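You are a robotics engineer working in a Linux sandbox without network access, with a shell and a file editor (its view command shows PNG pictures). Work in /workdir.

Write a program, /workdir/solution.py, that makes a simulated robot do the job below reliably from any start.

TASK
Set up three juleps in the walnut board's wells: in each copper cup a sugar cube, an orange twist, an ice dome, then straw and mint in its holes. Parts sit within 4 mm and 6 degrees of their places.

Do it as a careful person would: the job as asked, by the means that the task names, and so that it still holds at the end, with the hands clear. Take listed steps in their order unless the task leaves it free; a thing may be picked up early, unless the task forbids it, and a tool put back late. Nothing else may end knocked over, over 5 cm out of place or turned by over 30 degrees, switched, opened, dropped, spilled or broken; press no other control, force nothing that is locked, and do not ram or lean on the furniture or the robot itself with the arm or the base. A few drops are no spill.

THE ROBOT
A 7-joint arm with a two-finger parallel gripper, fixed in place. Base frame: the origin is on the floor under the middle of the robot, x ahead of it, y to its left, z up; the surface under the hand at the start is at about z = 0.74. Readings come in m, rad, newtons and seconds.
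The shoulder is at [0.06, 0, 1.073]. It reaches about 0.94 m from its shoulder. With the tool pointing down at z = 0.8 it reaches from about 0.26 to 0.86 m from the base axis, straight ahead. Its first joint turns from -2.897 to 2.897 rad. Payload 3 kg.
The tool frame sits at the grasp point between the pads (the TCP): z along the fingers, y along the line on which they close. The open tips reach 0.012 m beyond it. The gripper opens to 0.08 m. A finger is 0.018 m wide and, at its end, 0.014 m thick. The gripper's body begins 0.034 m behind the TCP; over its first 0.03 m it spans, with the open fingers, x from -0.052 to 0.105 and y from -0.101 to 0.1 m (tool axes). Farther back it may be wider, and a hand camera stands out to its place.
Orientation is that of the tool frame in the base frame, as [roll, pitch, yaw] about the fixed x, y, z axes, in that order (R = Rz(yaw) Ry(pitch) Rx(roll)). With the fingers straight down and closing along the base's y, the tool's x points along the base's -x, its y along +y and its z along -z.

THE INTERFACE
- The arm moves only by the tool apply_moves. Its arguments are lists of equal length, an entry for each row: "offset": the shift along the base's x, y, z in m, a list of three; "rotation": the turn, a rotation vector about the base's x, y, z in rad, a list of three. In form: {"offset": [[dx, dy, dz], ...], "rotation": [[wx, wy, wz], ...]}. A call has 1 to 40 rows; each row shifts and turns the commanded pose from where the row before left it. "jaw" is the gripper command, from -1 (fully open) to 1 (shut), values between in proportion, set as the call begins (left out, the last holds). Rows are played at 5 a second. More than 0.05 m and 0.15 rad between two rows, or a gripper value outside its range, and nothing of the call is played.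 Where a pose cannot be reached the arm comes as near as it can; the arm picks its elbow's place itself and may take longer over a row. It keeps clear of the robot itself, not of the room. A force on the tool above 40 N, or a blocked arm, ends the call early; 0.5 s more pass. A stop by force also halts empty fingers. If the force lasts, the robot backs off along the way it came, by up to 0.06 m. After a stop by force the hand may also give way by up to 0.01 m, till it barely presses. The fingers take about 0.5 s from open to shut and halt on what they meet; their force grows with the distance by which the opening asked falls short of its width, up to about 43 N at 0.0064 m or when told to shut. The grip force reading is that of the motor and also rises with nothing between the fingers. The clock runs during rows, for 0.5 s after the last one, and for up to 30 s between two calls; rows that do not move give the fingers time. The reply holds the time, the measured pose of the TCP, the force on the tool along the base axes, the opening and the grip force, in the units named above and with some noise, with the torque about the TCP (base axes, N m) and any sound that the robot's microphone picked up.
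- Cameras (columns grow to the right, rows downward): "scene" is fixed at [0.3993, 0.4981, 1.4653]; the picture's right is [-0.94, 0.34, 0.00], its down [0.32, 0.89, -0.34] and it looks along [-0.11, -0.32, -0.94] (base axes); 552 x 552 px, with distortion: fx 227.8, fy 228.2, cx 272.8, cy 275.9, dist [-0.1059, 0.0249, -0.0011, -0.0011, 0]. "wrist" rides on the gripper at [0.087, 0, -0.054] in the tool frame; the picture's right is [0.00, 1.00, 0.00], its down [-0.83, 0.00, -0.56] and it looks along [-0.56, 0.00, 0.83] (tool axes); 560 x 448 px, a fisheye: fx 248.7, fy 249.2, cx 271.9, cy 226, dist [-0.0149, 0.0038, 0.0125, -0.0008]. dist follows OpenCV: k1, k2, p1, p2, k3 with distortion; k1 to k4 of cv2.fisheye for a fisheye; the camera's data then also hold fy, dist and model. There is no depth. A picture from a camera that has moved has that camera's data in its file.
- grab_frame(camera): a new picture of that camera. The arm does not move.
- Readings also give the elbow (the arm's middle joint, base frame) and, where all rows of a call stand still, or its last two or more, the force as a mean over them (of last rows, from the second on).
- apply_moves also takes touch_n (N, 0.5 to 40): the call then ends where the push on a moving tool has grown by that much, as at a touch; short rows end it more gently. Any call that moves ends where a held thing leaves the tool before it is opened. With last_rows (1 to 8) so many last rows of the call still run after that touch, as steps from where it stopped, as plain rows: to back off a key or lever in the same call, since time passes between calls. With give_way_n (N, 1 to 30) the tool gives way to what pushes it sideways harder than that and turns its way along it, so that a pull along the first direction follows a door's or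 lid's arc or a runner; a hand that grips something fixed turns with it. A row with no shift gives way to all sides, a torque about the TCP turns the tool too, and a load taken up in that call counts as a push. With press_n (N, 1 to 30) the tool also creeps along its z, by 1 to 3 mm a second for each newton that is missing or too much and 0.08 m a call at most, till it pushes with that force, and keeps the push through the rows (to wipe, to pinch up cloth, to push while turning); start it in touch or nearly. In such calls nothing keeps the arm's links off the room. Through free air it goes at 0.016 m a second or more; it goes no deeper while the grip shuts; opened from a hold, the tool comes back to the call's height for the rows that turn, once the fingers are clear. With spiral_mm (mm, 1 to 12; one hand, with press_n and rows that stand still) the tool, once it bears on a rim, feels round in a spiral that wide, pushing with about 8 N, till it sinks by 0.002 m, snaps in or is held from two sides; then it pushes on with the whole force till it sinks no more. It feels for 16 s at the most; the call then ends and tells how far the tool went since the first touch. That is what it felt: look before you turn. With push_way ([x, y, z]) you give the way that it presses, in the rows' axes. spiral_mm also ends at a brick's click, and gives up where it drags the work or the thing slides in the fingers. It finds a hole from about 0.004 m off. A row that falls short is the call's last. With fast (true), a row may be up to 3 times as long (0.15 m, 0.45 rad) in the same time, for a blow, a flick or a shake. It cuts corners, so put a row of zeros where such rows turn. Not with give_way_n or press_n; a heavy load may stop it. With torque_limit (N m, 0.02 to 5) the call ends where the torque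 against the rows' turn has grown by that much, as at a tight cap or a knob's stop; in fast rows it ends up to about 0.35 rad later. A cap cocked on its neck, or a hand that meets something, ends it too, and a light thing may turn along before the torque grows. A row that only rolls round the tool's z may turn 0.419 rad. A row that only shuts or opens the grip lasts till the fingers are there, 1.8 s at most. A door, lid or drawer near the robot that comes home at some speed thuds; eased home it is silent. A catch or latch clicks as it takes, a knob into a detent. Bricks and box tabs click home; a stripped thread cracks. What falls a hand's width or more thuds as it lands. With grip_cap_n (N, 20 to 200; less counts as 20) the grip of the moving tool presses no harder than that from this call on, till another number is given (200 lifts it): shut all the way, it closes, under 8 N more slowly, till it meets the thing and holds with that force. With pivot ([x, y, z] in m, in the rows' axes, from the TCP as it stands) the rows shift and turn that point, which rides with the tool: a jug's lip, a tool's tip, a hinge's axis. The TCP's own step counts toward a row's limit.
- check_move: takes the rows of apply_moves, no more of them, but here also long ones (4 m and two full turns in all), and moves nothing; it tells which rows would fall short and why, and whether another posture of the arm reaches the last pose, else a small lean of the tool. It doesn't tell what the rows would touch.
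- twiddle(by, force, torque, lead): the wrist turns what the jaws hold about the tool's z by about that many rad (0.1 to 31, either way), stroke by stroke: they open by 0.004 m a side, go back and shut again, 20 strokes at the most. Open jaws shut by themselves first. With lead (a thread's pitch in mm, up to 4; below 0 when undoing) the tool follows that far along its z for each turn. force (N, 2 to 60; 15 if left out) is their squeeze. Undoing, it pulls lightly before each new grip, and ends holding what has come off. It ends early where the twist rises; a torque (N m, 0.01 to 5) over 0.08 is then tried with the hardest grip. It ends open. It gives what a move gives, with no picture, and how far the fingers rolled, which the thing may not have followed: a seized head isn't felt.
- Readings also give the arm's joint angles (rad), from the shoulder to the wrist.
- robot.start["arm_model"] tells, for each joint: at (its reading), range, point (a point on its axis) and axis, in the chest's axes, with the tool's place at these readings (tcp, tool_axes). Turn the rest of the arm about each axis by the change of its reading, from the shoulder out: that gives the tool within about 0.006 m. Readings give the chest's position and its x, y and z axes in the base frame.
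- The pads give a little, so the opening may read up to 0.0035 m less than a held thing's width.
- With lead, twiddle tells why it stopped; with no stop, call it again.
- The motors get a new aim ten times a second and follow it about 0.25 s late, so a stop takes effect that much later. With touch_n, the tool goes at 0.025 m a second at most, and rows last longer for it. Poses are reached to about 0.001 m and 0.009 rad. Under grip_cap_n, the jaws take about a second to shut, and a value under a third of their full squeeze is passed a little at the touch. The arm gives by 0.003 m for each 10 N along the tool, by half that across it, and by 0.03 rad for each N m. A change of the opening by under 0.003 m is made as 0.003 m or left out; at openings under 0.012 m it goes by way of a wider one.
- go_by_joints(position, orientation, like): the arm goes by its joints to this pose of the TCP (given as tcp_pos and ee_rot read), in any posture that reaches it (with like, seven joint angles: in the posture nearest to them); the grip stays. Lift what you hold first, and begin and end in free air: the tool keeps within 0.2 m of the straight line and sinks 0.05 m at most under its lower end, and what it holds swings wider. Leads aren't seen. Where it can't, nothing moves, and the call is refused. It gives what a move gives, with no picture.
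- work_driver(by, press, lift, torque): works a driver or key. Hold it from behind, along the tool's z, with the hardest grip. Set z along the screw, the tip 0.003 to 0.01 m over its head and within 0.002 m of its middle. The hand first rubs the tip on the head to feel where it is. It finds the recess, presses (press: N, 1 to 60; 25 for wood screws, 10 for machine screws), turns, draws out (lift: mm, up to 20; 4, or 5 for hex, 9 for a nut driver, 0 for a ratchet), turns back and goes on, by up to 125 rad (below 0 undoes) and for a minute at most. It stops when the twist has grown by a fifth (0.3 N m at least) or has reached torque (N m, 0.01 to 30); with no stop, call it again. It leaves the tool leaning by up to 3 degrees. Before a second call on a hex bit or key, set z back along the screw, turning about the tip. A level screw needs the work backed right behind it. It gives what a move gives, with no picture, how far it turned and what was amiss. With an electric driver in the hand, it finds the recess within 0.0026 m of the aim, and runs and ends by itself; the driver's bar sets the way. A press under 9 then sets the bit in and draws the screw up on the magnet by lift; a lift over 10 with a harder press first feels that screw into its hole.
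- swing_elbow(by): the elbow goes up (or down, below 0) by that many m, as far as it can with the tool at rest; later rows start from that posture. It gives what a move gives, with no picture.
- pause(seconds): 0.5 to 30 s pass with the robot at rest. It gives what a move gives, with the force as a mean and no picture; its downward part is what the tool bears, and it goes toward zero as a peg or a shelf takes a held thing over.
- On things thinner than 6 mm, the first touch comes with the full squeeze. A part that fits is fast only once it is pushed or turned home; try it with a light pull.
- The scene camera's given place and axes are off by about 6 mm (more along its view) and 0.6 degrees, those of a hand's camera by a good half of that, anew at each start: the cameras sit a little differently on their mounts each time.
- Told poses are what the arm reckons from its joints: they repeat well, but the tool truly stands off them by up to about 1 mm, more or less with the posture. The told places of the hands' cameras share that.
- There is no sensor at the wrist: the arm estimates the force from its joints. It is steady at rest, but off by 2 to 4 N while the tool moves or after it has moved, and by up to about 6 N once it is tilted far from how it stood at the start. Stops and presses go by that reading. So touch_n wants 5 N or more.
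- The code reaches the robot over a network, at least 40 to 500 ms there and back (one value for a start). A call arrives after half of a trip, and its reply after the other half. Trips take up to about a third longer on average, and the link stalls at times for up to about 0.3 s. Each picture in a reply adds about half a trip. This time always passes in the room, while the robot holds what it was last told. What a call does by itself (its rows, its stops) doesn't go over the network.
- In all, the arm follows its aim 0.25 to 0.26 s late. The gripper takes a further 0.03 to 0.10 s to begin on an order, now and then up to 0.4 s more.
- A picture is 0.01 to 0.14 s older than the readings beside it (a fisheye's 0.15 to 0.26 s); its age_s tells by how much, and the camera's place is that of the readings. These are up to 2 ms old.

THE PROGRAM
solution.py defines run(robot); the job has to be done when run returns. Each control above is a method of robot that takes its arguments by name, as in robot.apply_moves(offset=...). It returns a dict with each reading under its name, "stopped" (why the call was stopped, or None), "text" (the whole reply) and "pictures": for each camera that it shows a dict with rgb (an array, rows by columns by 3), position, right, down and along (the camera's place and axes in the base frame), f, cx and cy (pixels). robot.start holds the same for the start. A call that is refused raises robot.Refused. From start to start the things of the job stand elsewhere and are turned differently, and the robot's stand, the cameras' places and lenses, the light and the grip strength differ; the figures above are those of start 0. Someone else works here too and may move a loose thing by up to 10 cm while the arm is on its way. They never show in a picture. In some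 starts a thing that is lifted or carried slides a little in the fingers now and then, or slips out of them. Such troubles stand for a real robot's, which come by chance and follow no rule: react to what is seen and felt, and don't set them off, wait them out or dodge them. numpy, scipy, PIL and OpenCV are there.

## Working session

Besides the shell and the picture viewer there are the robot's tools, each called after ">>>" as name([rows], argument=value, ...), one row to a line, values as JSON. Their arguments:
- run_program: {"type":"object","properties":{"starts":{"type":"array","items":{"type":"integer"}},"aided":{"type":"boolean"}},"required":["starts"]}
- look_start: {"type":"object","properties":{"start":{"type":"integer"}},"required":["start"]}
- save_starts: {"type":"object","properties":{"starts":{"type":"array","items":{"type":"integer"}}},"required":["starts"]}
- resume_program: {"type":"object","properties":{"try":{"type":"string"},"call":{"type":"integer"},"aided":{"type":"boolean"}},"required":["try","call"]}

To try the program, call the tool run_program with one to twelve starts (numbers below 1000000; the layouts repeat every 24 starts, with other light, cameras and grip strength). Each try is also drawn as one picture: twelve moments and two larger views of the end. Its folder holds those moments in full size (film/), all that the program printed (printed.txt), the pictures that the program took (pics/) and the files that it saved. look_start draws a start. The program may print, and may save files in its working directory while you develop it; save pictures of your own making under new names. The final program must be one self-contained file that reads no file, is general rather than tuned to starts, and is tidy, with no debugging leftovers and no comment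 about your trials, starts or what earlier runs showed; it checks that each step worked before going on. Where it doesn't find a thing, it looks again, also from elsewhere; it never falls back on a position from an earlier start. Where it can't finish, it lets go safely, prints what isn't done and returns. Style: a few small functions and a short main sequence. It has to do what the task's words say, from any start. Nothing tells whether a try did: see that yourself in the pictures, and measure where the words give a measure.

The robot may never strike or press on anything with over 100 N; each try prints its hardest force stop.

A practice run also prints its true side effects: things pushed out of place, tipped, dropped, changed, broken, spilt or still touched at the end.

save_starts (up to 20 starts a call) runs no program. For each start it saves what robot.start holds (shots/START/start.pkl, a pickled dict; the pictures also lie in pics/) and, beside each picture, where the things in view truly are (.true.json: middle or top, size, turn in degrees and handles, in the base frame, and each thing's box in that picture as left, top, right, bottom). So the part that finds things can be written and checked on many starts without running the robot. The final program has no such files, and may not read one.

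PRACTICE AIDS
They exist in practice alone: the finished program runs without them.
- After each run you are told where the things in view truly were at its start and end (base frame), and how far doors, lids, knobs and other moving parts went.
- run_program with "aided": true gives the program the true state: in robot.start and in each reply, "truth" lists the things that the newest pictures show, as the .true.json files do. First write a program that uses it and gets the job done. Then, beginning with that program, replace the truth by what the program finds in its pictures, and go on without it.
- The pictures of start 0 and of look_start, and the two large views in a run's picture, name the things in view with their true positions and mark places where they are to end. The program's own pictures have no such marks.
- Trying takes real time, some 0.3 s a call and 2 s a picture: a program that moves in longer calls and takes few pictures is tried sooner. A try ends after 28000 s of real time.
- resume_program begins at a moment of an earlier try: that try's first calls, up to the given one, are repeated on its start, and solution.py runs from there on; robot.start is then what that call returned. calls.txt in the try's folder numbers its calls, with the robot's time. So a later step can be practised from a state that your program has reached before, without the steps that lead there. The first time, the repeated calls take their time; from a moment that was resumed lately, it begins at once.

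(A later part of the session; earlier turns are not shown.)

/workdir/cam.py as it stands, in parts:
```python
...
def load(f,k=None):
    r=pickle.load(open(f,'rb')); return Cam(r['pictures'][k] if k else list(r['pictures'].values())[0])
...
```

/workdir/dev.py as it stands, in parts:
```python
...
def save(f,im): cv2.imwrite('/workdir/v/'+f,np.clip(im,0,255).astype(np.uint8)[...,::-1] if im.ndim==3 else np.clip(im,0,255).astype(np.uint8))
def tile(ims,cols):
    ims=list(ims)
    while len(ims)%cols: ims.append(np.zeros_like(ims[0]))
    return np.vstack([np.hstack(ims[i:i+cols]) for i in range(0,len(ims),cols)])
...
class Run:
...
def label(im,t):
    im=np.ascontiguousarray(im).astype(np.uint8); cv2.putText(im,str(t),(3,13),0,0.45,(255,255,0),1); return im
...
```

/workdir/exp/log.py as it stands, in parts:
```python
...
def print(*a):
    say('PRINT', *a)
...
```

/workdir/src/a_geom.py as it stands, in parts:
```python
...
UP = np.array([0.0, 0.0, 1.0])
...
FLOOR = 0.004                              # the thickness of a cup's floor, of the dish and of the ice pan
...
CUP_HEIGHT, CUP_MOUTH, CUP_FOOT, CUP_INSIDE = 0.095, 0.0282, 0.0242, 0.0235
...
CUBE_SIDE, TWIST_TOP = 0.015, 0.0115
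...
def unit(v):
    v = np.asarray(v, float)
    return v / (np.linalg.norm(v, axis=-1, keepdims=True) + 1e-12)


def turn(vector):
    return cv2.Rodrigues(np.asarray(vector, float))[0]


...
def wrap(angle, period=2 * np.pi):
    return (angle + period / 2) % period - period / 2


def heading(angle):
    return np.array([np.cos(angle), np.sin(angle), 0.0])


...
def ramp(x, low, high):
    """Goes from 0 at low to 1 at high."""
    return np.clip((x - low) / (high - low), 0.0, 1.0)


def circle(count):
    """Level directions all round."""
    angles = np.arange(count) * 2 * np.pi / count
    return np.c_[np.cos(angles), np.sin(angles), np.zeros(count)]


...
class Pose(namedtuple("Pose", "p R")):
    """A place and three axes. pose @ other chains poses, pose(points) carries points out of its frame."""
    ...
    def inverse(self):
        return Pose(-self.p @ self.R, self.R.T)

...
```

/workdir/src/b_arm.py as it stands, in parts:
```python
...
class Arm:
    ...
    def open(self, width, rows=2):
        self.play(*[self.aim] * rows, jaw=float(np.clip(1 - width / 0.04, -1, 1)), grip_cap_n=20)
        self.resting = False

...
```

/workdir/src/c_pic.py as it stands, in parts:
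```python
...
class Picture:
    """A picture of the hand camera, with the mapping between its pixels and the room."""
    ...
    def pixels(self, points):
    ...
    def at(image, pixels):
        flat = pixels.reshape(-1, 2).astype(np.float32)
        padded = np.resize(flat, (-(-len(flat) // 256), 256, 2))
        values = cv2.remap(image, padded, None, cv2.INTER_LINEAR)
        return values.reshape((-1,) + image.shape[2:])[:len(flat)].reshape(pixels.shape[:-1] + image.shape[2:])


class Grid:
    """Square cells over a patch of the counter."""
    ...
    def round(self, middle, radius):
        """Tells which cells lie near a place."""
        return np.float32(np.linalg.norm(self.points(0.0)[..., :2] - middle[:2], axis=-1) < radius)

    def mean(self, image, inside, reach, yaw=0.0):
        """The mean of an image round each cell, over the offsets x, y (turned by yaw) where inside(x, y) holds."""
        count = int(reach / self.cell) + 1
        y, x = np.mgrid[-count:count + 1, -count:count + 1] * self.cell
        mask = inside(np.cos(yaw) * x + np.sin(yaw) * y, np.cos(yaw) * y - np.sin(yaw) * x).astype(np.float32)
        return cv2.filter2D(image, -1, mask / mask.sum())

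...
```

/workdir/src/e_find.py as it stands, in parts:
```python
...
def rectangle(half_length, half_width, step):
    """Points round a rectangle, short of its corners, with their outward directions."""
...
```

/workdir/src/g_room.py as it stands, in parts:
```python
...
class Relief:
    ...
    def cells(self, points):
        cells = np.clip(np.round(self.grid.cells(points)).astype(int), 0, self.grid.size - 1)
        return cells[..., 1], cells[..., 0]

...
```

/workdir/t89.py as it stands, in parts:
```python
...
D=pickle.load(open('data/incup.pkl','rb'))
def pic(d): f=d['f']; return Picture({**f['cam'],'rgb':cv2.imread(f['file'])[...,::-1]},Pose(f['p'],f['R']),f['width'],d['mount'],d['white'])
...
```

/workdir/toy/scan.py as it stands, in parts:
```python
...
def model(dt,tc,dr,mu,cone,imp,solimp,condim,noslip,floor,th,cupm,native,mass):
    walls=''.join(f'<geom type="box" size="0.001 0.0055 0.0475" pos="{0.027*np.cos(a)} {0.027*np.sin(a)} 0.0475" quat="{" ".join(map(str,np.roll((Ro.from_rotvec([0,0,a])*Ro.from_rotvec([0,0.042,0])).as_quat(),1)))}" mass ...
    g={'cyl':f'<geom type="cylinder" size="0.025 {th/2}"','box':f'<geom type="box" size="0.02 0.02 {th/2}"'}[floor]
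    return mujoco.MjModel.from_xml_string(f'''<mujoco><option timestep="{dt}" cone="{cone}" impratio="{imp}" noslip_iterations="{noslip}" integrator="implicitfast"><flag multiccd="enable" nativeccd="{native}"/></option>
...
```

```bash
cd /workdir && cat t87.py t88.py t89.py dev.py exp/p1.py exp/log.py
```

```text
from t60 import *
def peering(h,cup,yaw):
    shape,options=h.shape(),[]
    stem=h.held(np.outer(np.linspace(0,STICK,20),UP))-LENS
    for aside,tilt,roll in product((0,0.8,-0.8,1.6,-1.6),(0.1,-0.1),(0,0.3,-0.3,0.55,-0.55)):
        R=turn(roll*heading(yaw+aside))@facing(yaw+aside,tilt)
        pose=Pose(cup.pose(0.155*UP)-R@LENS,R)
        pose=pose.shifted(UP*max(h.headroom(pose,shape),0))
        if unit(stem@R.T)[:,2].min()>-np.cos(0.22): options.append((pose(LENS)[2]+0.01*(abs(aside)+abs(roll)),pose,(aside,tilt,roll)))
    return next(((p,o) for _,p,o in sorted(options,key=lambda x:x[0]) if h.joints.solve(p) is not None),None)
def poker_plan(counter,stalk,seat):
    planner,best=counter.planner.among(counter.things(stalk)),(np.inf,None,None)
    for tilt in (0.0,0.75,0.62,0.9,1.1):
        grasps=[grasp_on(MINT,tilt,yaw) for yaw in ALL_ROUND]
        pick=planner.costs([stalk.pose@g for g in grasps],hand_skin(MINT.opening))+tilt
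        if pick.min()<best[0]:
            roaming=np.vstack([hand_skin(MINT.width)+way@grasps[0].R for way in 0.016*circle(4)])
            work=planner.costs([seat@g for g in grasps],roaming,0.11)
            best=min(best,(pick.min()+work.min(),grasps[pick.argmin()],seat@grasps[work.argmin()]),key=lambda o:o[0])
    return best
for s in ALL[int(sys.argv[1])::2]:
    c=setup(s); txt=''
    for kind in KINDS[1:3]:
        for w in (2,1,0):
            L=[p for p in c.loose if p.kind is kind]
            if L: put(c,L[0],kind,w)
    for w in (2,1,0):
        cup=c.placed[w][CUP]; seat=Pose(cup.pose(0.0068*UP),c.board.pose.R)
        cost,g,at,p=min([(*poker_plan(c,p,seat),p) for p in c.loose if p.kind is MINT],key=lambda x:x[0])
        txt+=' | %.1f'%cost
        if g:
            h=Hand.__new__(Hand); h.joints,h.relief,h.load,h.held,h.width=c.hand.joints,c.hand.relief,p,g.inverse(),0.028
            r=peering(h,cup,h.joints.split(at)[1])
            txt+=' g%.2f '%np.arccos(-g.R[2,2])+(r and '%d %s'%((r[0](LENS)-cup.foot)[2]*1e3,r[1]) or 'none')
    print('%2d'%(s%24),txt,flush=True)
from dev import *
D=[]
for d in sorted(glob.glob('runs/039_start*')+glob.glob('runs/04[37]_start*')):
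    if not os.path.exists(d+'/log.pkl'): continue
    r=Run(d[5:])
    for e in r.L['events']:
        if e[2] in(CUBE.name,TWIST.name) and e[5]:
            for f in r.F[e[1]-3:e[1]]:
                cups=[c for g in r.F[e[1]-3:e[1]] for c in g['truth'] if 'julep cup' in c['name'] and apart(c['centre'],e[4][0])<0.02]
                if not cups: continue
                foot=np.array(cups[0]['centre'])-0.0475*UP
                T={k:next((t for t in f['truth'] if k in t['name'] and apart(t['centre'],foot)<0.025 and t['centre'][2]<0.79),None) for k in('cube','twist')}
                D.append(dict(name=d[5:],f={k:f[k] for k in('cam','p','R','width','file')},mount=r.L['mount'],white=r.L['white'],foot=foot,yaw=bearing(e[4][1][:,0]),has=e[2]==TWIST.name,**T))
pickle.dump(D,open('data/incup.pkl','wb')); print(len(D))
from dev import *
D=pickle.load(open('data/incup.pkl','rb'))
def pic(d): f=d['f']; return Picture({**f['cam'],'rgb':cv2.imread(f['file'])[...,::-1]},Pose(f['p'],f['R']),f['width'],d['mount'],d['white'])
if __name__=='__main__':
  for kind,key in((CUBE,'cube'),(TWIST,'twist')):
    out=[]
    for d in D[2::3]:
        t=d[key]
        if not t or key=='twist' and not d['has']: continue
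        cup=Part(CUP,d['foot'],d['yaw']); s=fit_in_cup(kind,[pic(d)],cup,cup.pose@Pose(np.array(kind.seat),np.eye(3)))
        e=(t['centre']-s.foot)@cup.pose.R*1e3; y=np.degrees(wrap(np.radians(t['yaw'])-s.yaw,np.pi/(2 if kind is CUBE else 1)))
        out.append((*e[:2],y,s.quality))
        if np.hypot(*e[:2])>2.2 or abs(y)>2.5: print(key,d['name'],d['has'],e[:2],'%.1f q%.2f'%(y,s.quality),t['tilt'],t['centre'][2])
    o=np.array(out); print(key,len(o),np.median(o,0),1.48*np.median(abs(o-np.median(o,0)),0),np.percentile(o[:,3],[0,5,20]))
import glob,pickle,time,sys
exec(''.join(open(f).read() for f in sorted(glob.glob('/workdir/src/*.py'))))
COUNTER=0.74
def loadset(s,mount=None):
    d=pickle.load(open(f'/workdir/data/s{s}.pkl','rb'))
    if mount is None:
        try: mount=pickle.load(open('/workdir/data/mounts.pkl','rb'))[s]
        except Exception: mount=np.zeros(6)
    white=white_of([v['pic'] for v in d['views']])
    P=[Picture(v['pic'],Pose(v['p'],v['R']),v['width'],mount,white) for v in d['views']]
    return P,d
def truth(d,name): return [t for t in d['truth'] if name in t['name']]
def save(f,im): cv2.imwrite('/workdir/v/'+f,np.clip(im,0,255).astype(np.uint8)[...,::-1] if im.ndim==3 else np.clip(im,0,255).astype(np.uint8))
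def tile(ims,cols):
    ims=list(ims)
    while len(ims)%cols: ims.append(np.zeros_like(ims[0]))
    return np.vstack([np.hstack(ims[i:i+cols]) for i in range(0,len(ims),cols)])
np.set_printoptions(linewidth=170,suppress=True,precision=2)
class Run:
    def __init__(s,name):
        s.dir=glob.glob(f'/workdir/runs/{name}*')[0] if '_' not in name else '/workdir/runs/'+name
        s.L=pickle.load(open(s.dir+'/log.pkl','rb')); s.F=s.L['frames']
        names=sorted(glob.glob(s.dir+'/pics/*_wrist.png'),key=lambda n:int(n.split('/')[-1].split('_')[0]))[1:]
        for f,n in zip(s.F,names): f['file']=n
    def rgb(s,f): return cv2.imread(f['file'])[...,::-1]
    def pic(s,f): return Picture({**f['cam'],'rgb':s.rgb(f)},Pose(f['p'],f['R']),f['width'],s.L['mount'],s.L['white'])
    def sel(s,tag=None,kind=None,well=None): return [f for f in s.F if (tag is None or f['tag']==tag) and (kind is None or f['step'] and kind in f['step'][0]) and (well is None or f['step'] and f['step'][1]==well)]
def label(im,t):
    im=np.ascontiguousarray(im).astype(np.uint8); cv2.putText(im,str(t),(3,13),0,0.45,(255,255,0),1); return im
NM={'cup':CUP,'cube':CUBE,'twist':TWIST,'dome':DOME,'straw':STRAW,'mint':MINT,'board':BOARD}
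def true_part(t):
    k=next((k for n,k in NM.items() if n in t['name'] and 'block' not in t['name']),None)
    if k is None: return None
    return Part(k,np.array(t['centre'])-UP*(k.outline[-1][0]/2 if k.outline else 0.011),np.radians(t['yaw']))
def relief_of(r):
    rel=Relief.__new__(Relief); rel.grid=Grid(r.L['middle'],0.8,0.002); rel.fixed=r.L['fixed']; return rel
import os
def scene(s):
    f=f'/workdir/data/scene{s}.pkl'
    if os.path.exists(f): d=pickle.load(open(f,'rb'))
    else:
        r=Run(sorted(os.path.basename(os.path.dirname(x)) for x in glob.glob(f'/workdir/runs/*_start{s}/log.pkl'))[-1])
        P=[r.pic(f) for f in r.F if not f['step']][-31:]; o,n=r.L['middle'],r.L['far']; mid=o-0.1*heading(n)-0.03*heading(n+np.pi/2)
        parts=[(k.name,f.pose.p,f.pose.R) for k in KINDS for f in find(k,P,mid,0.45)[:3]]
        d=dict(o=o,n=n,parts=parts,points=surfaces(P),plain=plain_marble(P,o),start=r.L['start']); pickle.dump(d,open(f,'wb'))
    parts=[]
    for name,p,R in d['parts']:
        q=Part([k for k in KINDS if k.name==name][0],p); q.pose=Pose(p,R); parts.append(q)
    return d,parts
ALL=[72,73,74,3,100,101,102,103,104,105,106,107,108,109,110,111,16,17,18,19,20,21,22,23]
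def sweep_of(s):
    d,parts=scene(s); r=Run(os.path.basename(d['run'])); r.L['mount']=d['mount']
    return [r.pic(f) for f in r.F if f['tag']=='survey'][-31:]
def ortho(P,mid,far,reach,cell,z=COUNTER+0.01):
    n=int(reach/cell); v,u=np.mgrid[-n:n,-n:n]*cell
    pts=np.float32(at_height(mid,z)+u[...,None]*heading(far-np.pi/2)-v[...,None]*heading(far))
    tot=w=0
    for p in P:
        px,wt=p.view_of(pts); wt=(wt/20)**6
        tot=tot+p.at(np.float32(p.rgb),px)*wt[...,None]; w=w+wt
    return tot/(w[...,None]+1e-20)

rng = np.random.default_rng(5)
GOAL = {}
_place = Counter.place
def place(self, kind, well):
    p = _place(self, kind, well)
    if kind.name in GOAL: d, a = GOAL[kind.name]; p = Pose(p(d), p.R @ turn(a * UP))
    return p
Counter.place = place
def truths(counter, well):
    cup = counter.placed[well][CUP]; out = {}
    for t in LOG['T']:
        for k in (CUBE, TWIST):
            if NAMES[k.name] in t['name'] and apart(t['centre'], cup.foot) < 0.03: out[k.name] = t
    return out
_fic = fit_in_cup
def fit_in_cup(kind, pictures, cup, seat):
    r = _fic(kind, pictures, cup, seat)
    t = [t for t in LOG['T'] if NAMES[kind.name] in t['name'] and apart(t['centre'], cup.foot) < 0.03]
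    r.face(bearing(seat.R[:, 0]))
    say('   see', kind.name, 'q %.2f' % r.quality, versus(r), 'err', (r.foot - seat.p)[:2] @ seat.R[:2, :2] * 1e3, '%.0f' % np.degrees(wrap(r.yaw - bearing(seat.R[:, 0]))), 'lens', (pictures[0].place - cup.foot) * 1e3)
    LOG['events'].append(('see', len(LOG['frames']), kind.name, tuple(cup.pose), tuple(r.pose), t and t[0]))
    if t and (apart(t[0]['centre'], r.foot) > 0.003 or abs(wrap(np.radians(t[0]['yaw']) - r.yaw, 2 * np.pi / kind.turns)) > 0.1) and (kind is CUBE or t[0]['tilt'] < 80):
        r = Part(kind, at_height(t[0]['centre'], r.foot[2]), np.radians(t[0]['yaw']))
    return r
def _poke(r, hand, middle, s, e):
    C = [c for c in LOG['calls'] if c['tag'].endswith('poke')][-3:]
    tips = [(Pose(np.array(c['tcp_pos']), Rotation.from_euler('xyz', c['ee_rot']).as_matrix()) @ hand.held).p - middle.p for c in C]
    say('   poke', s[:2] * 1e3, e[:2] * 1e3, 'miss', (tips[0] - s) * 1e3, (tips[1] - e) * 1e3)
    LOG['events'].append(('poke', len(LOG['frames']), s, e, tips, middle.p))
traced('poke', _poke)
Hand.level = lambda *a: None
def session(counter, well, kind, n):
    hand, cup = counter.hand, counter.placed[well][CUP]
    middle = take_poker(counter, cup)
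    measure_load(hand, middle @ hand.held.inverse())
    k = 0
    for i in range(n + 12):
        hand.travel(peering_pose(hand, cup, middle @ hand.held.inverse()))
        pic = hand.snap(); fit_held(pic, STRAW, pic.tool @ hand.held)
        stroke = next_stroke(counter, well, [pic]); k += 1
        while (not stroke or k > 10) and (i < n or GOAL):
            say('DONE after', k - 1); k = 0; GOAL.clear()
            if i < n: GOAL[kind.name] = ((rng.uniform([-0.01, 0, 0], [0.01, 0.02, 0]), rng.uniform(-0.6, 0.6)) if kind is CUBE else (rng.uniform([-0.004, -0.001, 0], [0.004, 0.002, 0]), rng.uniform(-0.25, 0.25)))
            stroke = next_stroke(counter, well, [pic])
        if not stroke: break
        poke(hand, middle, *stroke)
    GOAL.clear()
    put_back(counter)
def _run(robot):
    hand = Hand(robot); counter = survey(hand)
    fit(counter, CUP, 1)
    for kind in (CUBE, TWIST):
        LOG['step'] = (kind.name, 1)
        for _ in range(4):
            try:
                if kind not in counter.placed[1]: bring(counter, kind, 1)
            except Trouble as t: print(t); recover(counter, kind, 1)
        inspect(counter, kind, 1)
        for _ in range(2):
            try: session(counter, 1, kind, 22); break
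            except Trouble as t: print(t); recover(counter, kind, 1)


# ---------------------------------------------------------------- development log
import pickle, sys, traceback, time
np.set_printoptions(linewidth=200, suppress=True, precision=1)
LOG = dict(frames=[], events=[], calls=[], tag=[], truth={})
_out = open('log.txt', 'w')
def say(*a):
    _print('%4d %6.1f' % (len(LOG['calls']), LOG['calls'][-1]['time_s'] if LOG['calls'] else 0), *a, file=_out, flush=True)
_print = print
def print(*a):
    say('PRINT', *a)
NAMES = {'copper cup': 'cup', 'sugar cube': 'cube', 'orange twist': 'twist', 'ice dome': 'dome', 'straw': 'straw', 'mint stalk': 'mint', 'walnut board': 'board'}
def true_of(part, at=None):
    at = part.middle if at is None else at
    T = [t for t in LOG.get('T', []) if NAMES[part.kind.name] in t['name'] and 'block' not in t['name']]
    return min(T, key=lambda t: np.linalg.norm(t['centre'] - at), default=None)
def versus(part):
    t = true_of(part)
    if t is None: return 'no truth'
    return 'true-est %s yaw %.0f tilt %d' % ((t['centre'] - part.middle) * 1e3, np.degrees(wrap(np.radians(t['yaw']) - part.yaw, 2 * np.pi / part.kind.turns)), t['tilt'])
class Spy:
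    def __init__(s, robot): s.r = robot; s.start = robot.start; s.Refused = robot.Refused
    def __getattr__(s, name):
        f = getattr(s.r, name)
        def call(**k):
            r = f(**k)
            LOG['calls'].append({**{q: r.get(q) for q in ('time_s', 'tcp_pos', 'ee_rot', 'contact_force', 'grip_width', 'finger_force', 'stopped', 'joint angles', 'sound')}, 'name': name, 'tag': '/'.join(LOG['tag'])})
            if r.get('time_s') is None: LOG['calls'][-1]['time_s'] = LOG['calls'][-2]['time_s']
            if name == 'grab_frame': LOG['T'] = r.get('truth', [])
            if r.get('stopped'): say('STOP', '/'.join(LOG['tag']), r['stopped'][:150], r.get('contact_force'), r.get('tcp_pos'))
            if name not in ('grab_frame', 'apply_moves'): say('CALL', name, r['text'][:100].replace('\n', ' '))
            elif 'short' in r['text']: say('SHORT', '/'.join(LOG['tag']), r['text'][:160].replace('\n', ' '))
            if r.get('sound'): say('SOUND', r['sound'])
            return r
        return call
def traced(name, after=None, owner=None):
    f = getattr(owner, name) if owner else globals()[name]
    def g(*a, **k):
        LOG['tag'].append(name)
        try: r = f(*a, **k)
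        finally: LOG['tag'].pop()
        if after: after(r, *a, **k)
        return r
    setattr(owner, name, g) if owner else globals().__setitem__(name, g)
def _frame(r, hand):
    rec = dict(call=len(LOG['calls']), p=hand.pose.p, R=hand.pose.R, width=hand.width, tag='/'.join(LOG['tag']), truth=LOG['T'], step=LOG.get('step'),
               load=hand.load and hand.load.kind.name, held=hand.load and tuple(hand.held), cam={k: v for k, v in r[0].items() if k != 'rgb'})
    LOG['frames'].append(rec); LOG['mount'], LOG['white'] = hand.mount, hand.white
    if hand.load:
        q = Part(hand.load.kind, [0, 0, 0]); q.pose = hand.pose @ hand.held; t = true_of(q)
        if t: say('   held', rec['tag'], 'off', (t['centre'] - q.middle) @ hand.pose.R * 1e3, 'tilt %d/%.0f' % (t['tilt'], np.degrees(np.arccos(min(q.way[2], 1)))), 'yaw %.0f' % np.degrees(wrap(np.radians(t['yaw']) - q.yaw, 2 * np.pi / q.kind.turns)), 'w %.1f f %.1f' % (hand.width * 1e3, hand.squeeze), 'level', turn_vector(q.pose.R @ turn(-q.yaw * UP))[:2] * 1e3 if q.way[2] > 0.99 else '')
def _inspect(r, counter, kind, well):
    seat = counter.place(kind, well); q = Part(kind, seat.p, bearing(seat.R[:, 0]))
    say('   inspect', kind.name, well, 'TRUE vs seat:', versus(q), '| seen', r and ('foot %s mid %s yaw %.1f tilt %.1f q %.2f' % ((r.foot - seat.p) @ seat.R * 1e3, (r.middle - q.middle) @ seat.R * 1e3, np.degrees(wrap(r.yaw - q.yaw, 2 * np.pi / kind.turns)), np.degrees(np.arccos(r.way[2])), r.quality)))
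    LOG['events'].append(('inspect', len(LOG['frames']), kind.name, well, tuple(seat), true_of(q)))
def _survey(c, hand):
    say('survey mount', hand.mount * 1e3, [(NAMES[k.name], sum(p.kind is k for p in c.loose)) for k in KINDS[1:]], 'board %.0f' % np.degrees(wrap(c.board.yaw - c.far + np.pi / 2)))
    LOG['counter'] = c
traced('frame', _frame, Hand)
traced('survey', _survey)
traced('inspect', _inspect)
traced('look_closely', lambda r, c, part, *a: say('   close', versus(part)))
traced('plan', lambda r, c, part, *a, **k: len(a) > 2 or say('   plan', part.middle * 1e3, '%.1f' % r[0], '' if r[1] is None else 'tilt %.2f' % np.arccos(-r[1].R[2, 2])), Counter)
traced('look_about', lambda r, c, kinds, spot: say('   about', [p.middle * 1e3 for p in c.loose if p.kind in kinds]), Counter)
traced('still_shows', lambda r, *a: r or say('   NOT THERE'))
traced('fit_held_cup', lambda r, pic, pose: say('   fit_cup q %.2f' % r.quality, 'moved', (r.foot - pose.p) @ pic.tool.R * 1e3, versus(r)))
def _level(r, h, axes): say('   level', (h.pose.R[:, 2] - axes[:, 2]) * 1e3, (told_axes(LOG['frames'][-1]['cam']).T @ tool_from_camera(h.sights)[0])[:, 2] * 1e3 - axes[:, 2] * 1e3)
traced('level', _level, Hand)
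traced('settle', lambda r, h, goal, *a: say('   settle', (goal.p - (h.pose @ h.held).p)[:2] * 1e3), Hand)
traced('pinch_lightly', lambda r, h, *a: say('   pinch', r, h.width, h.squeeze), Hand)
traced('grip', None, Hand)
traced('fit_held', lambda r, pic, kind, pose: say('   fit_held q %.2f' % r.quality, 'moved', (r.foot - pose.p) @ pic.tool.R * 1e3, versus(r)))
traced('choose', lambda r, c, o, part: say('   choose', part.middle * 1e3, '%.1f' % r[0], r[1] and r[1].inverse()(CROWN * UP) * 1e3), Counter)
traced('lay_out', lambda r, *a: say('   laid out'))
for _n in ('take', 'fetch', 'set_cup', 'set_dome', 'drop_in', 'thread_in', 'stand_up', 'recover', 'measure_load', 'put_back', 'reseat', 'set_down'): traced(_n)
_fit = fit
def fit(counter, kind, well):
    LOG['step'] = (kind.name, well); say('FIT', kind.name, well); return _fit(counter, kind, well)
_run = run
def run(robot):
    t = time.time()
    try: _run(Spy(robot))
    except Exception: say(traceback.format_exc()); _print('CRASH')
    say('END real %.0f' % (time.time() - t))
    c = LOG.pop('counter', None)
    if c: LOG.update(middle=c.middle, far=c.far, fixed=c.hand.relief.fixed, counter_map=c.hand.relief.counter, seats={(k.name, w): tuple(c.seat(k, w)) for k in KINDS[1:] for w in range(3) if c.host(k, w)})
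    LOG['sights'] = c and c.hand.sights
    LOG['start'] = {k: v for k, v in robot.start.items() if k != 'pictures'}
    pickle.dump(LOG, open('log.pkl', 'wb'))
traced('fit_cup_and_well', lambda r, pic, pose, seat: say('   gap q %.2f' % r[0].quality, 'cup', ((r[0].foot - pose.p) @ pic.tool.R * 1e3)[:2], 'well', ((r[1].p - seat.p) @ pic.tool.R * 1e3)[:2]))
traced('feel_in', lambda r, *a: r or say('   CAUGHT'))
```

```bash
cd /workdir && cat > t90.py <<'EOF'
from t89 import *
ims=[]
S=[d for d in D[2::3] if d['has'] and d['twist'] and d['cube']]
print(len(S),S[0]['twist'],S[0]['cube'])
for d in S[::2][:24]:
    p=pic(d); n=100; v,u=np.mgrid[-n:n,-n:n]*0.00027
    pts=np.float32(d['foot']+0.013*UP+u[...,None]*heading(d['yaw'])-v[...,None]*heading(d['yaw']+np.pi/2))
    im=p.at(np.float32(p.rgb),p.pixels(pts))
    t=d['twist']
    ims.append(label(np.clip(im*1.3,0,255),'%s y%.0f t%d'%(d['name'][4:],np.degrees(wrap(np.radians(t['yaw'])-d['yaw'])),t['tilt'])))
save('a.png',tile(ims,6))
EOF
python3 t90.py
```

```text
58 {'name': 'orange twist', 'centre': [0.429, 0.449, 0.763], 'size': [0.024, 0.016, 0.014], 'yaw': -48.0, 'tilt': 0, 'foot_top_z': [0.756, 0.77]} {'name': 'white sugar cube', 'centre': [0.411, 0.44, 0.763], 'size': [0.015, 0.015, 0.015], 'yaw': -59.0, 'tilt': 0, 'foot_top_z': [0.756, 0.771]}
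```

View /workdir/v/a.png

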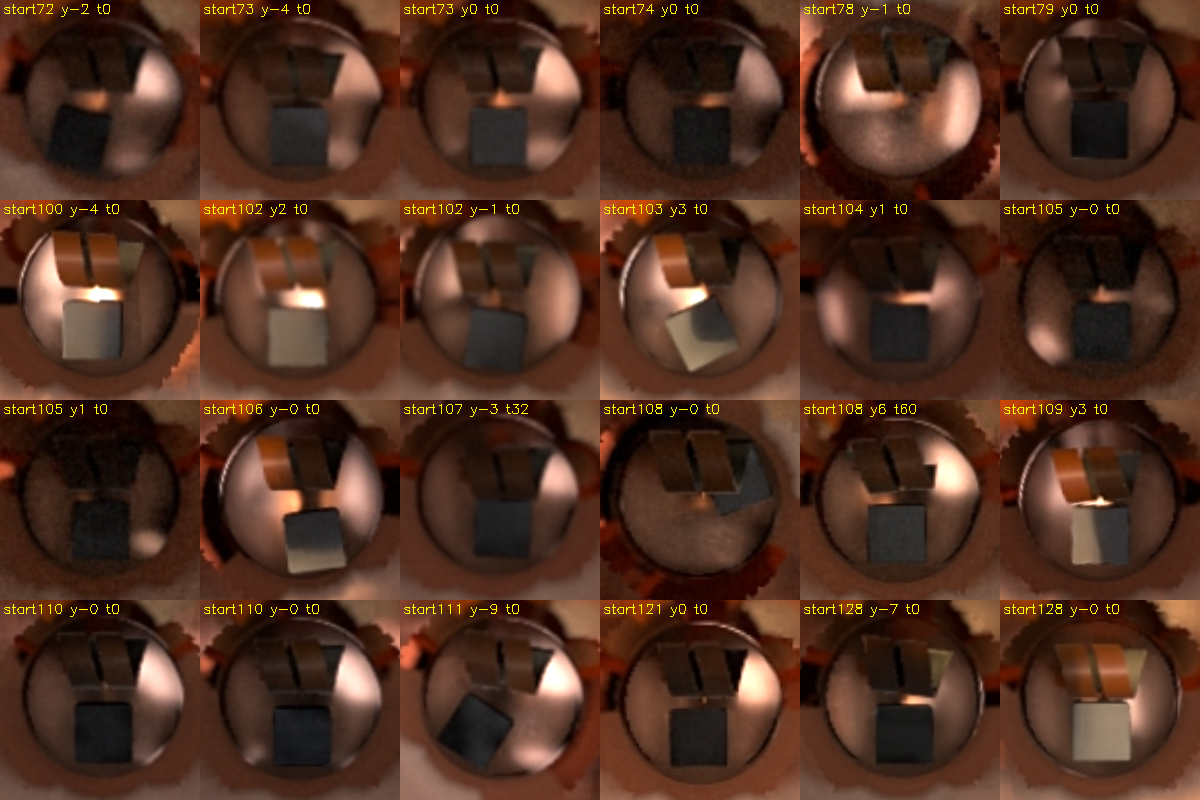

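```bash
cd /workdir && cat > t91.py <<'EOF'
from dev import *
ims=[]
for name in ('043_start100','043_start102','043_start109','047_start128','043_start106','043_start103'):
    try: r=Run(name)
    except Exception as e: print(name,e); continue
    n=0
    for f in r.F:
        if f['step'] and 'twist' in f['step'][0] and f['tag'].endswith('fetch') and not f['load']:
            p=r.pic(f)
            T=[t for t in f['truth'] if 'twist' in t['name']]
            if not T: continue
            t=min(T,key=lambda t:np.linalg.norm(t['centre']-f['p']))
            c=p.pixels(np.array(t['centre'])); dist=np.linalg.norm(p.place-t['centre'])
            if dist>0.125: continue
            im=cv2.getRectSubPix(p.rgb,(80,80),tuple(map(float,c)))
            ims.append(label(cv2.resize(im,None,fx=3.75,fy=3.75,interpolation=cv2.INTER_CUBIC),'%s %d'%(name[4:],dist*1e3))); n+=1
            if n>=3: break
print(len(ims)); save('a.png',tile(ims[:12],4))
EOF
python3 t91.py; ls runs | tail -60 | tr '\n' ' '
```

```text
2
038_start48 039_start72 039_start73 039_start74 039_start75 039_start76 039_start77 039_start78 039_start79 039_start80 039_start81 039_start82 039_start83 040_start48 040_start78 041_start17 042_start1 042_start11 042_start17 042_start2 042_start24 042_start3 042_start5 042_start8 043_start100 043_start101 043_start102 043_start103 043_start104 043_start105 043_start106 043_start107 043_start108 043_start109 043_start110 043_start111 044_start107 045_start1 045_start108 045_start2 045_start5 046_start16 046_start17 046_start18 046_start19 046_start20 046_start21 046_start22 046_start23 046_start3 047_start121 047_start128 047_start132 047_start137 047_start142 047_start143 048_start104 048_start110 048_start137 048_start143 
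```

View /workdir/v/a.png

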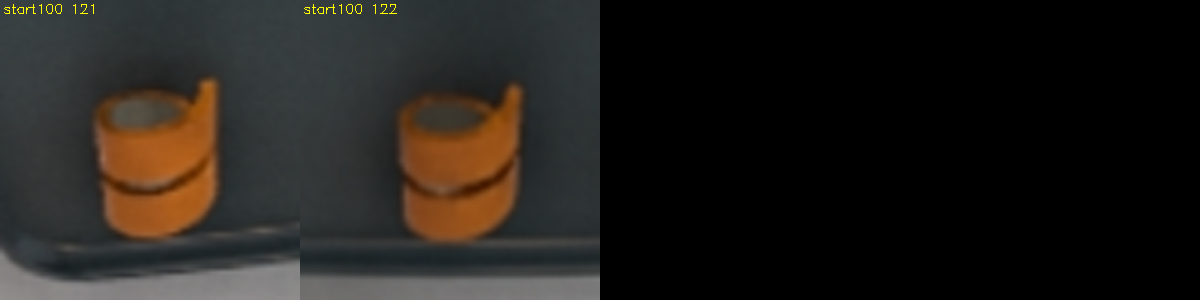

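```bash
cd /workdir && cat > t91.py <<'EOF'
from dev import *
C=[]
for name in sorted(os.path.basename(x) for x in glob.glob('runs/043_start*')+glob.glob('runs/047_start*')):
    try: r=Run(name)
    except Exception as e: print(name,e); continue
    n=0
    for f in r.F:
        if f['step'] and 'twist' in f['step'][0] and 'fetch' in f['tag'] and not f['load']:
            T=[t for t in f['truth'] if 'twist' in t['name'] and t['centre'][2]<0.756 and t['tilt']==0]
            if not T: continue
            t=min(T,key=lambda t:np.linalg.norm(t['centre']-f['p']))
            dist=np.linalg.norm(np.array(f['cam']['position'])-t['centre'])
            if dist>0.2: continue
            C.append(dict(name=name,f={k:f[k] for k in('cam','p','R','width','file')},mount=r.L['mount'],white=r.L['white'],t=t,dist=dist))
pickle.dump(C,open('data/twistclose.pkl','wb')); print(len(C),np.percentile([c['dist'] for c in C],[0,10,25,50]))
EOF
python3 t91.py; cat > t92.py <<'EOF'
from t89 import *
C=pickle.load(open('data/twistclose.pkl','rb'))
# mean rectified view from above, in the twist's frame
n=80; v,u=np.mgrid[-n:n,-n:n]*0.0002
groups={}
for c in C:
    p=pic(c); t=c['t']; yaw=np.radians(t['yaw']); R=turn(yaw*UP); o=np.array(t['centre'])
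    w=unit((p.place-o)@R); key=tuple(np.round(w[:2]/0.25).astype(int))
    groups.setdefault(key,[]).append((p,o,R,w))
ims=[]
for key,G in sorted(groups.items(),key=lambda g:-len(g[1]))[:8]:
    w=unit(np.mean([g[3] for g in G],0)); ex=unit(np.array([1,0,0])-w[0]*w); ey=np.cross(w,ex)
    S=[g[0].at(np.float32(g[0].rgb),g[0].pixels(g[1]+(u[...,None]*ex-v[...,None]*ey)@g[2].T)) for g in G]
    ref=S[0]
    for it in range(2):
        A=[]
        for s in S:
            f=lambda i:np.float32(i[...,0]-i[...,2])
            m=cv2.matchTemplate(f(s),f(ref)[12:-12,12:-12],cv2.TM_CCOEFF_NORMED); _,_,_,l=cv2.minMaxLoc(m)
            A.append((np.roll(s,(12-l[1],12-l[0]),(0,1)),np.array(l)-12))
        sh=np.round(np.mean([a[1] for a in A],0)).astype(int)
        ref=np.roll(np.mean([a[0] for a in A],0),(sh[1],sh[0]),(0,1))
    groups[key]=(ref,w,ex,ey,len(G))
pickle.dump([g for g in groups.values() if isinstance(g,tuple)],open('data/twistmean.pkl','wb'))
EOF
python3 t92.py; cat > t93.py <<'EOF'
from dev import *
G=pickle.load(open('data/twistmean.pkl','rb'))
ims=[]
for ref,w,ex,ey,k in G:
    im=cv2.resize(ref,None,fx=2.5,fy=2.5,interpolation=cv2.INTER_CUBIC)
    for g in range(-3,4): 
        for h in range(-3,4): cv2.circle(im,(int(200+g*62.5),int(200+h*62.5)),1,(0,255,255),-1)
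    ims.append(label(np.clip(im,0,255),'%s n%d'%(w,k)))
save('a.png',tile(ims,4))
EOF
python3 t93.py
```

```text
237 [0.1  0.11 0.13 0.16]
```

View /workdir/v/a.png

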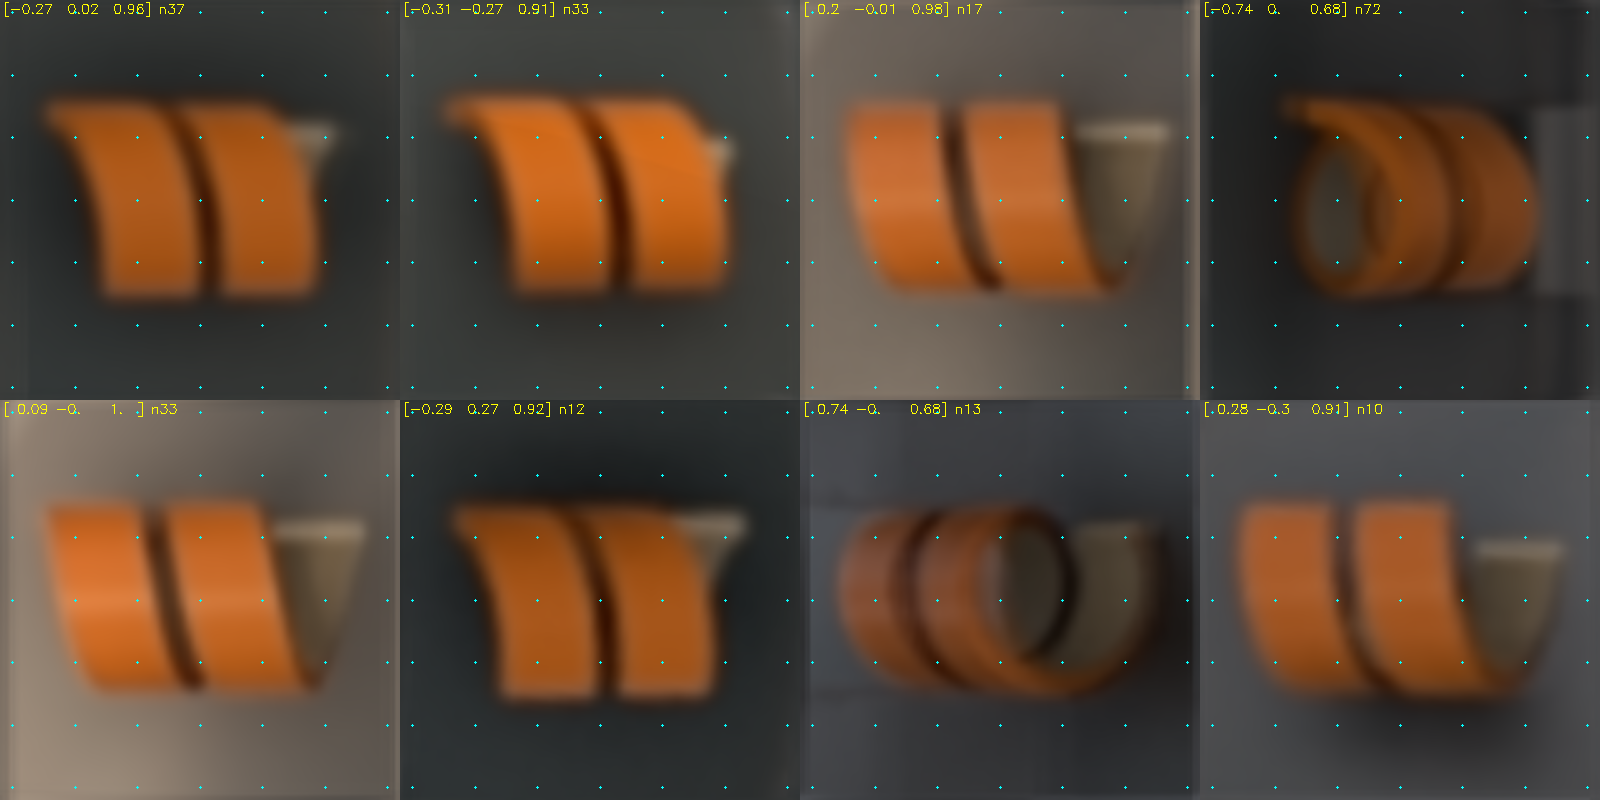

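```bash
cd /workdir && cat > src/f_peek.py <<'EOF'


# ------------------------------------------------------------------ looking into a cup

# Places and directions on a cup's floor are complex numbers. An edge model lists places, heights and normals.

def cube_edges():
    points, normals = rectangle(CUBE_SIDE / 2, CUBE_SIDE / 2, 0.001)
    return 1.0 * points @ [1, 1j, 0], np.full(len(points), CUBE_SIDE), normals @ [1, 1j, 0]


def twist_edges(roll):
    """The edges of the coiled peel that show from above, when it has rolled this far round its axis."""
    radius, pitch, band, first, last = COIL

    def along(angle):
        return pitch * (angle - (first + last) / 2) / (2 * np.pi)

    rim, flat, across = np.arange(first, last, 0.14), np.arange(-1, 6) * np.pi - roll, np.linspace(-0.35, 0.35, 6) * band
    lines = np.r_[first, last, flat[(flat > first + 0.3) & (flat < last - 0.3)]]
    rim = rim[np.abs(np.sin(rim + roll)) > 0.55]
    angle = np.r_[rim, rim, np.repeat(lines, len(across))]
    x = along(angle) + np.r_[np.repeat([-band / 2, band / 2], len(rim)), np.tile(across, len(lines))]
    normals = np.r_[np.tile(radius * np.sin(rim + roll) + 0.5j * pitch / np.pi, 2), np.full(len(lines) * len(across), 1j)]
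    above = np.arange(3)[:, None] * 2 * np.pi + (-angle - roll) % (2 * np.pi) - roll
    hidden = ((above > first) & (above < last) & (np.abs(along(above) - x) < band / 2 + 0.001)).any(0)
    shown = ~hidden | (np.sin(angle + roll) > -0.01)
    return ((x + 1j * radius * np.cos(angle + roll))[shown], 0.007 + radius * np.sin(angle + roll)[shown],
            (normals / np.abs(normals))[shown])


class Peek:
    """A cup's floor as one picture shows it: the edges on it with their doubled angles, and how grey it is."""

    def __init__(self, picture, floor):
        self.floor, self.grid, self.lens = floor, Grid(np.zeros(2), 0.033, 0.0003), floor.inverse()(picture.place)
        tones = picture.at(np.dstack([picture.light, CW * picture.red, CW * picture.blue]),
                           picture.pixels(floor(self.grid.points(0.0))))
        dx, dy = (ndimage.gaussian_filter(tones, (SG, SG, 0), order=order) for order in ((0, 1, 0), (1, 0, 0)))
        edges = ((dx + 1j * dy) ** 2).sum(2)
        edges /= ndimage.gaussian_filter(np.abs(edges), NB) + NC * np.median(np.abs(edges))
        grey = ramp(ndimage.gaussian_filter(tones[..., 1], 2) / CW, 0.3, 0.05)
        self.layers = np.float32(np.dstack([edges.real, edges.imag, grey]))

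    def at(self, places, heights):
        lens = complex(*self.lens[:2])
        seen = lens + (places - lens) * self.lens[2] / (self.lens[2] - heights)
        return Picture.at(self.layers, self.grid.cells(np.stack([seen.real, seen.imag], -1)))

    def score(self, model, places, yaws, grey):
        points, heights, normals = model
        turned = np.exp(1j * yaws)[:, None]
        found, wanted = self.at(places[:, None] + turned * points, heights), (turned * normals) ** 2
        score = np.sqrt(np.maximum(found[..., 0] * wanted.real + found[..., 1] * wanted.imag, 0.0)).mean(1)
        if grey:
            inner, outer = (self.at(places[:, None] + turned * points[::3] * scale, heights[::3])[..., 2].mean(1) for scale in (0.65, 1.3))
            score = score + grey * (inner - 0.5 * outer)
        return score

    def match(self, model, yaws, grey=0.0):
        """The best score of an edge model, with its place and yaw."""
        steps = np.arange(-0.018, 0.0181, 0.001)
        places, yaws = (a.ravel() for a in np.meshgrid((steps + 1j * steps[:, None]).ravel(), yaws))
        fits = np.abs(places[:, None] + np.exp(1j * yaws)[:, None] * model[0][::5]).max(1) < CUP_INSIDE + 0.002
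        places, yaws, around = places[fits], yaws[fits], np.array(list(product((-1, 0, 1), repeat=3)))
        for step in (0.5, 0.3, 0.2, 0.12, 0.07, 0.0):
            scores = self.score(model, places, yaws, grey)
            top = np.argsort(-scores)[:int(60 * step) + 1]
            places = (places[top, None] + 0.001 * step * (around @ [1, 1j, 0])).ravel()
            yaws = (yaws[top, None] + 0.1 * step * around[:, 2]).ravel()
        return scores.max(), places[0], yaws[0]
COIL=(0.0075,0.009,0.0075,-0.15,4*np.pi-0.6); CW=1.5; SG=1.3; NB=4; NC=2.0
EOF
cat > t94.py <<'EOF'
from t89 import *
import dev
def evalu(key,verbose=True,sel=slice(2,None,3)):
    out=[]
    for i,d in list(enumerate(D))[sel]:
        t=d[key]
        if not t or key=='twist' and not d['has']: continue
        if 'p' not in d: d['p']=pic(d)
        fl=Pose(d['foot']+FLOOR*UP,turn(d['yaw']*UP)); pk=Peek(d['p'],fl)
        if key=='cube': q,pl,yaw=pk.match(cube_edges(),np.radians(np.arange(-45,45,7.5)),0.5); qs=[]
        else:
            R=[pk.match(twist_edges(r),np.radians(np.arange(-42,43,7))) for r in ((0,np.pi/3,-np.pi/3) if verbose else (0,))]; qs=np.array([r[0] for r in R]); q,pl,yaw=R[0]
        e=(fl.inverse()(t['centre'])[:2]-[pl.real,pl.imag])*1e3; y=np.degrees(wrap(np.radians(t['yaw'])-d['yaw']-yaw,np.pi/2 if key=='cube' else 2*np.pi))
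        ok=key=='cube' and t['centre'][2]<0.7645 or t['tilt']<5
        if ok: out.append((*e,y,q))
        if verbose and (np.hypot(*e)>2.0 or abs(y)>2.5 or not ok or len(qs) and qs.argmax()): print(i,key,d['name'],d['has'],e,'%.1f q%.2f'%(y,q),qs,t['tilt'],t['centre'][2])
    o=np.array(out); print(key,len(o),np.median(o,0),1.48*np.median(abs(o-np.median(o,0)),0),np.percentile(o[:,3],[0,5,20]),'bad',(abs(o[:,2])>2.5).sum(),'rms yaw %.2f'%np.sqrt(np.mean(np.minimum(o[:,2]**2,16))),flush=True)
if __name__=='__main__':
    t=time.time(); evalu('cube'); print(time.time()-t); evalu('twist'); print(time.time()-t)
EOF
python3 t94.py
```

```text
59 cube 039_start78 True [-3.91 -0.33] -25.1 q0.72 [] 0 0.763
68 cube 039_start79 True [ 0.37 -0.4 ] -3.6 q1.51 [] 0 0.763
80 cube 043_start100 False [ 1.49 -1.41] 0.9 q1.68 [] 0 0.763
83 cube 043_start100 False [ 2.33 -0.66] -0.5 q1.74 [] 0 0.763
89 cube 043_start100 True [ 2.33 -0.66] -0.5 q1.72 [] 0 0.763
152 cube 043_start105 True [-0.25 -0.45] -3.1 q1.47 [] 0 0.763
164 cube 043_start106 False [ 0.03 -0.28] -17.7 q1.69 [] 90 0.763
173 cube 043_start106 True [-0.68 -0.84] 3.0 q1.70 [] 90 0.763
176 cube 043_start107 False [ 0.74 -1.89] 0.0 q1.68 [] 0 0.763
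248 cube 043_start111 False [0.12 0.28] -3.1 q1.46 [] 0 0.763
263 cube 047_start121 False [-0.66  0.38] -36.0 q1.75 [] 90 0.763
269 cube 047_start121 True [-0.44  0.5 ] 13.5 q1.64 [] 90 0.763
272 cube 047_start128 False [-0.23 -1.21] -2.6 q1.68 [] 0 0.763
305 cube 047_start132 True [ 0.14 -0.16] 2.6 q1.75 [] 0 0.763
326 cube 047_start142 False [-0.17 -0.34] 13.1 q1.68 [] 90 0.763
332 cube 047_start142 True [ 0.15 -0.92] -4.6 q1.63 [] 90 0.763
cube 117 [ 0.12 -0.36 -0.11  1.63] [0.46 0.53 1.07 0.1 ] [0.72 1.45 1.51] bad 12 rms yaw 1.47
9.465773105621338
8 twist 039_start72 True [-0.1  0.1] -3.1 q0.76 [0.76 0.72 0.73] 0 0.763
11 twist 039_start72 True [-4.28 -1.79] 175.8 q0.74 [0.74 0.68 0.79] 34 0.764
29 twist 039_start73 True [0.44 0.1 ] 2.0 q0.77 [0.77 0.78 0.74] 0 0.763
41 twist 039_start74 True [ -2.99 -11.74] 66.0 q0.62 [0.62 0.55 0.57] 120 0.763
44 twist 039_start74 True [ 0.39 -1.51] 3.2 q0.78 [0.78 0.72 0.67] 0 0.763
56 twist 039_start78 True [ 0.36 -0.68] -1.8 q0.87 [0.87 0.76 0.88] 0 0.763
89 twist 043_start100 True [ 1.7  -0.28] -3.0 q0.84 [0.84 0.84 0.81] 0 0.763
119 twist 043_start103 True [ 2.3 -2.8] 27.6 q0.74 [0.74 0.65 0.54] 90 0.768
134 twist 043_start104 True [ 1.04 -0.78] -0.2 q0.76 [0.76 0.74 0.77] 0 0.763
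167 twist 043_start106 True [ 0.69 -0.56] -2.2 q0.79 [0.79 0.69 0.81] 0 0.763
173 twist 043_start106 True [-4.13  0.91] 9.8 q0.59 [0.59 0.6  0.61] 74 0.769
182 twist 043_start107 True [ 2.42 -1.77] -2.4 q0.85 [0.85 0.78 0.74] 32 0.764
203 twist 043_start108 True [-1.14 -1.1 ] -1.4 q0.87 [0.87 0.83 0.91] 60 0.763
221 twist 043_start109 True [-0.39 -1.73] -1.3 q0.73 [0.73 0.7  0.79] 28 0.777
251 twist 043_start111 True [0.37 0.8 ] -3.4 q0.89 [0.89 0.79 0.83] 0 0.763
257 twist 043_start111 True [ 3.45 -2.62] -68.5 q0.55 [0.55 0.53 0.54] 90 0.768
266 twist 047_start121 True [0.4  0.19] -3.5 q0.96 [0.96 0.87 0.94] 0 0.763
269 twist 047_start121 True [-3.51  1.3 ] -129.0 q0.60 [0.6  0.59 0.53] 90 0.768
287 twist 047_start128 True [ 0.37 -0.83] -0.1 q0.84 [0.84 0.85 0.79] 0 0.763
302 twist 047_start132 True [2.47 0.88] -2.0 q0.95 [0.95 0.97 0.81] 60 0.763
twist 49 [ 0.33 -0.56 -0.05  0.86] [0.53 0.68 1.58 0.11] [0.66 0.69 0.76] bad 5 rms yaw 1.60
20.41349172592163
```

```bash
cd /workdir && cat > t95.py <<'EOF'
from t94 import *
import dev
from scipy.optimize import minimize
S=[d for d in D if d['has'] and d['twist'] and d['twist']['tilt']<3 and d['cube'] ][2::3]
PK=[]
for d in S:
    pk=Peek(pic(d),Pose(d['foot']+FLOOR*UP,turn(d['yaw']*UP))); PK.append([pk,*pk.match(twist_edges(0),np.radians(np.arange(-42,43,7)))[1:]])
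A=np.array(list(product((-1,0,1),repeat=3)))
def f(x):
    dev.COIL=(x[0]*1e-3,x[1]*1e-3,x[2]*1e-3,x[3],x[4]); m=twist_edges(0); tot=0
    for pk,pl,yw in PK:
        for st in(0.4,0.2,0.1):
            P=pl+0.001*st*(A@[1,1j,0]); Y=yw+0.05*st*A[:,2]; s=pk.score(m,P,Y,0); pl,yw=P[s.argmax()],Y[s.argmax()]
        tot+=s.max()
    return -tot/len(PK)
x0=np.array([7.5,9,7.5,-0.15,4*np.pi-0.6]); print(f(x0))
r=minimize(f,x0,method='Nelder-Mead',options=dict(initial_simplex=np.vstack([x0,x0+np.diag([.3,.3,.3,.2,.2])]),maxfev=150)); print(r.x,r.fun)
f(r.x); ims=[]
for (pk,pl,yw),d in list(zip(PK,S))[::4][:12]:
    n=200; v,u=np.mgrid[-n:n,-n:n]*0.00014; p=pic(d)
    im=np.clip(p.at(np.float32(p.rgb),p.pixels(pk.floor(np.dstack([u,-v,0*u]))))*1.5,0,255).astype(np.uint8)
    m=twist_edges(0); _,pl,yw=pk.match(m,np.radians(np.arange(-42,43,7))); L=complex(*pk.lens[:2]); q=L+(pl+np.exp(1j*yw)*m[0]-L)*pk.lens[2]/(pk.lens[2]-m[1])
    im=np.ascontiguousarray(im)
    for z in q: cv2.circle(im,(int(n+z.real/0.00014),int(n-z.imag/0.00014)),1,(0,255,255),-1)
    ims.append(im)
save('a.png',tile(ims,4))
EOF
python3 t95.py
```

```text
-0.8535408439542521
[ 6.64  9.34  7.38 -0.05 12.13] -0.9159802935294891
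```

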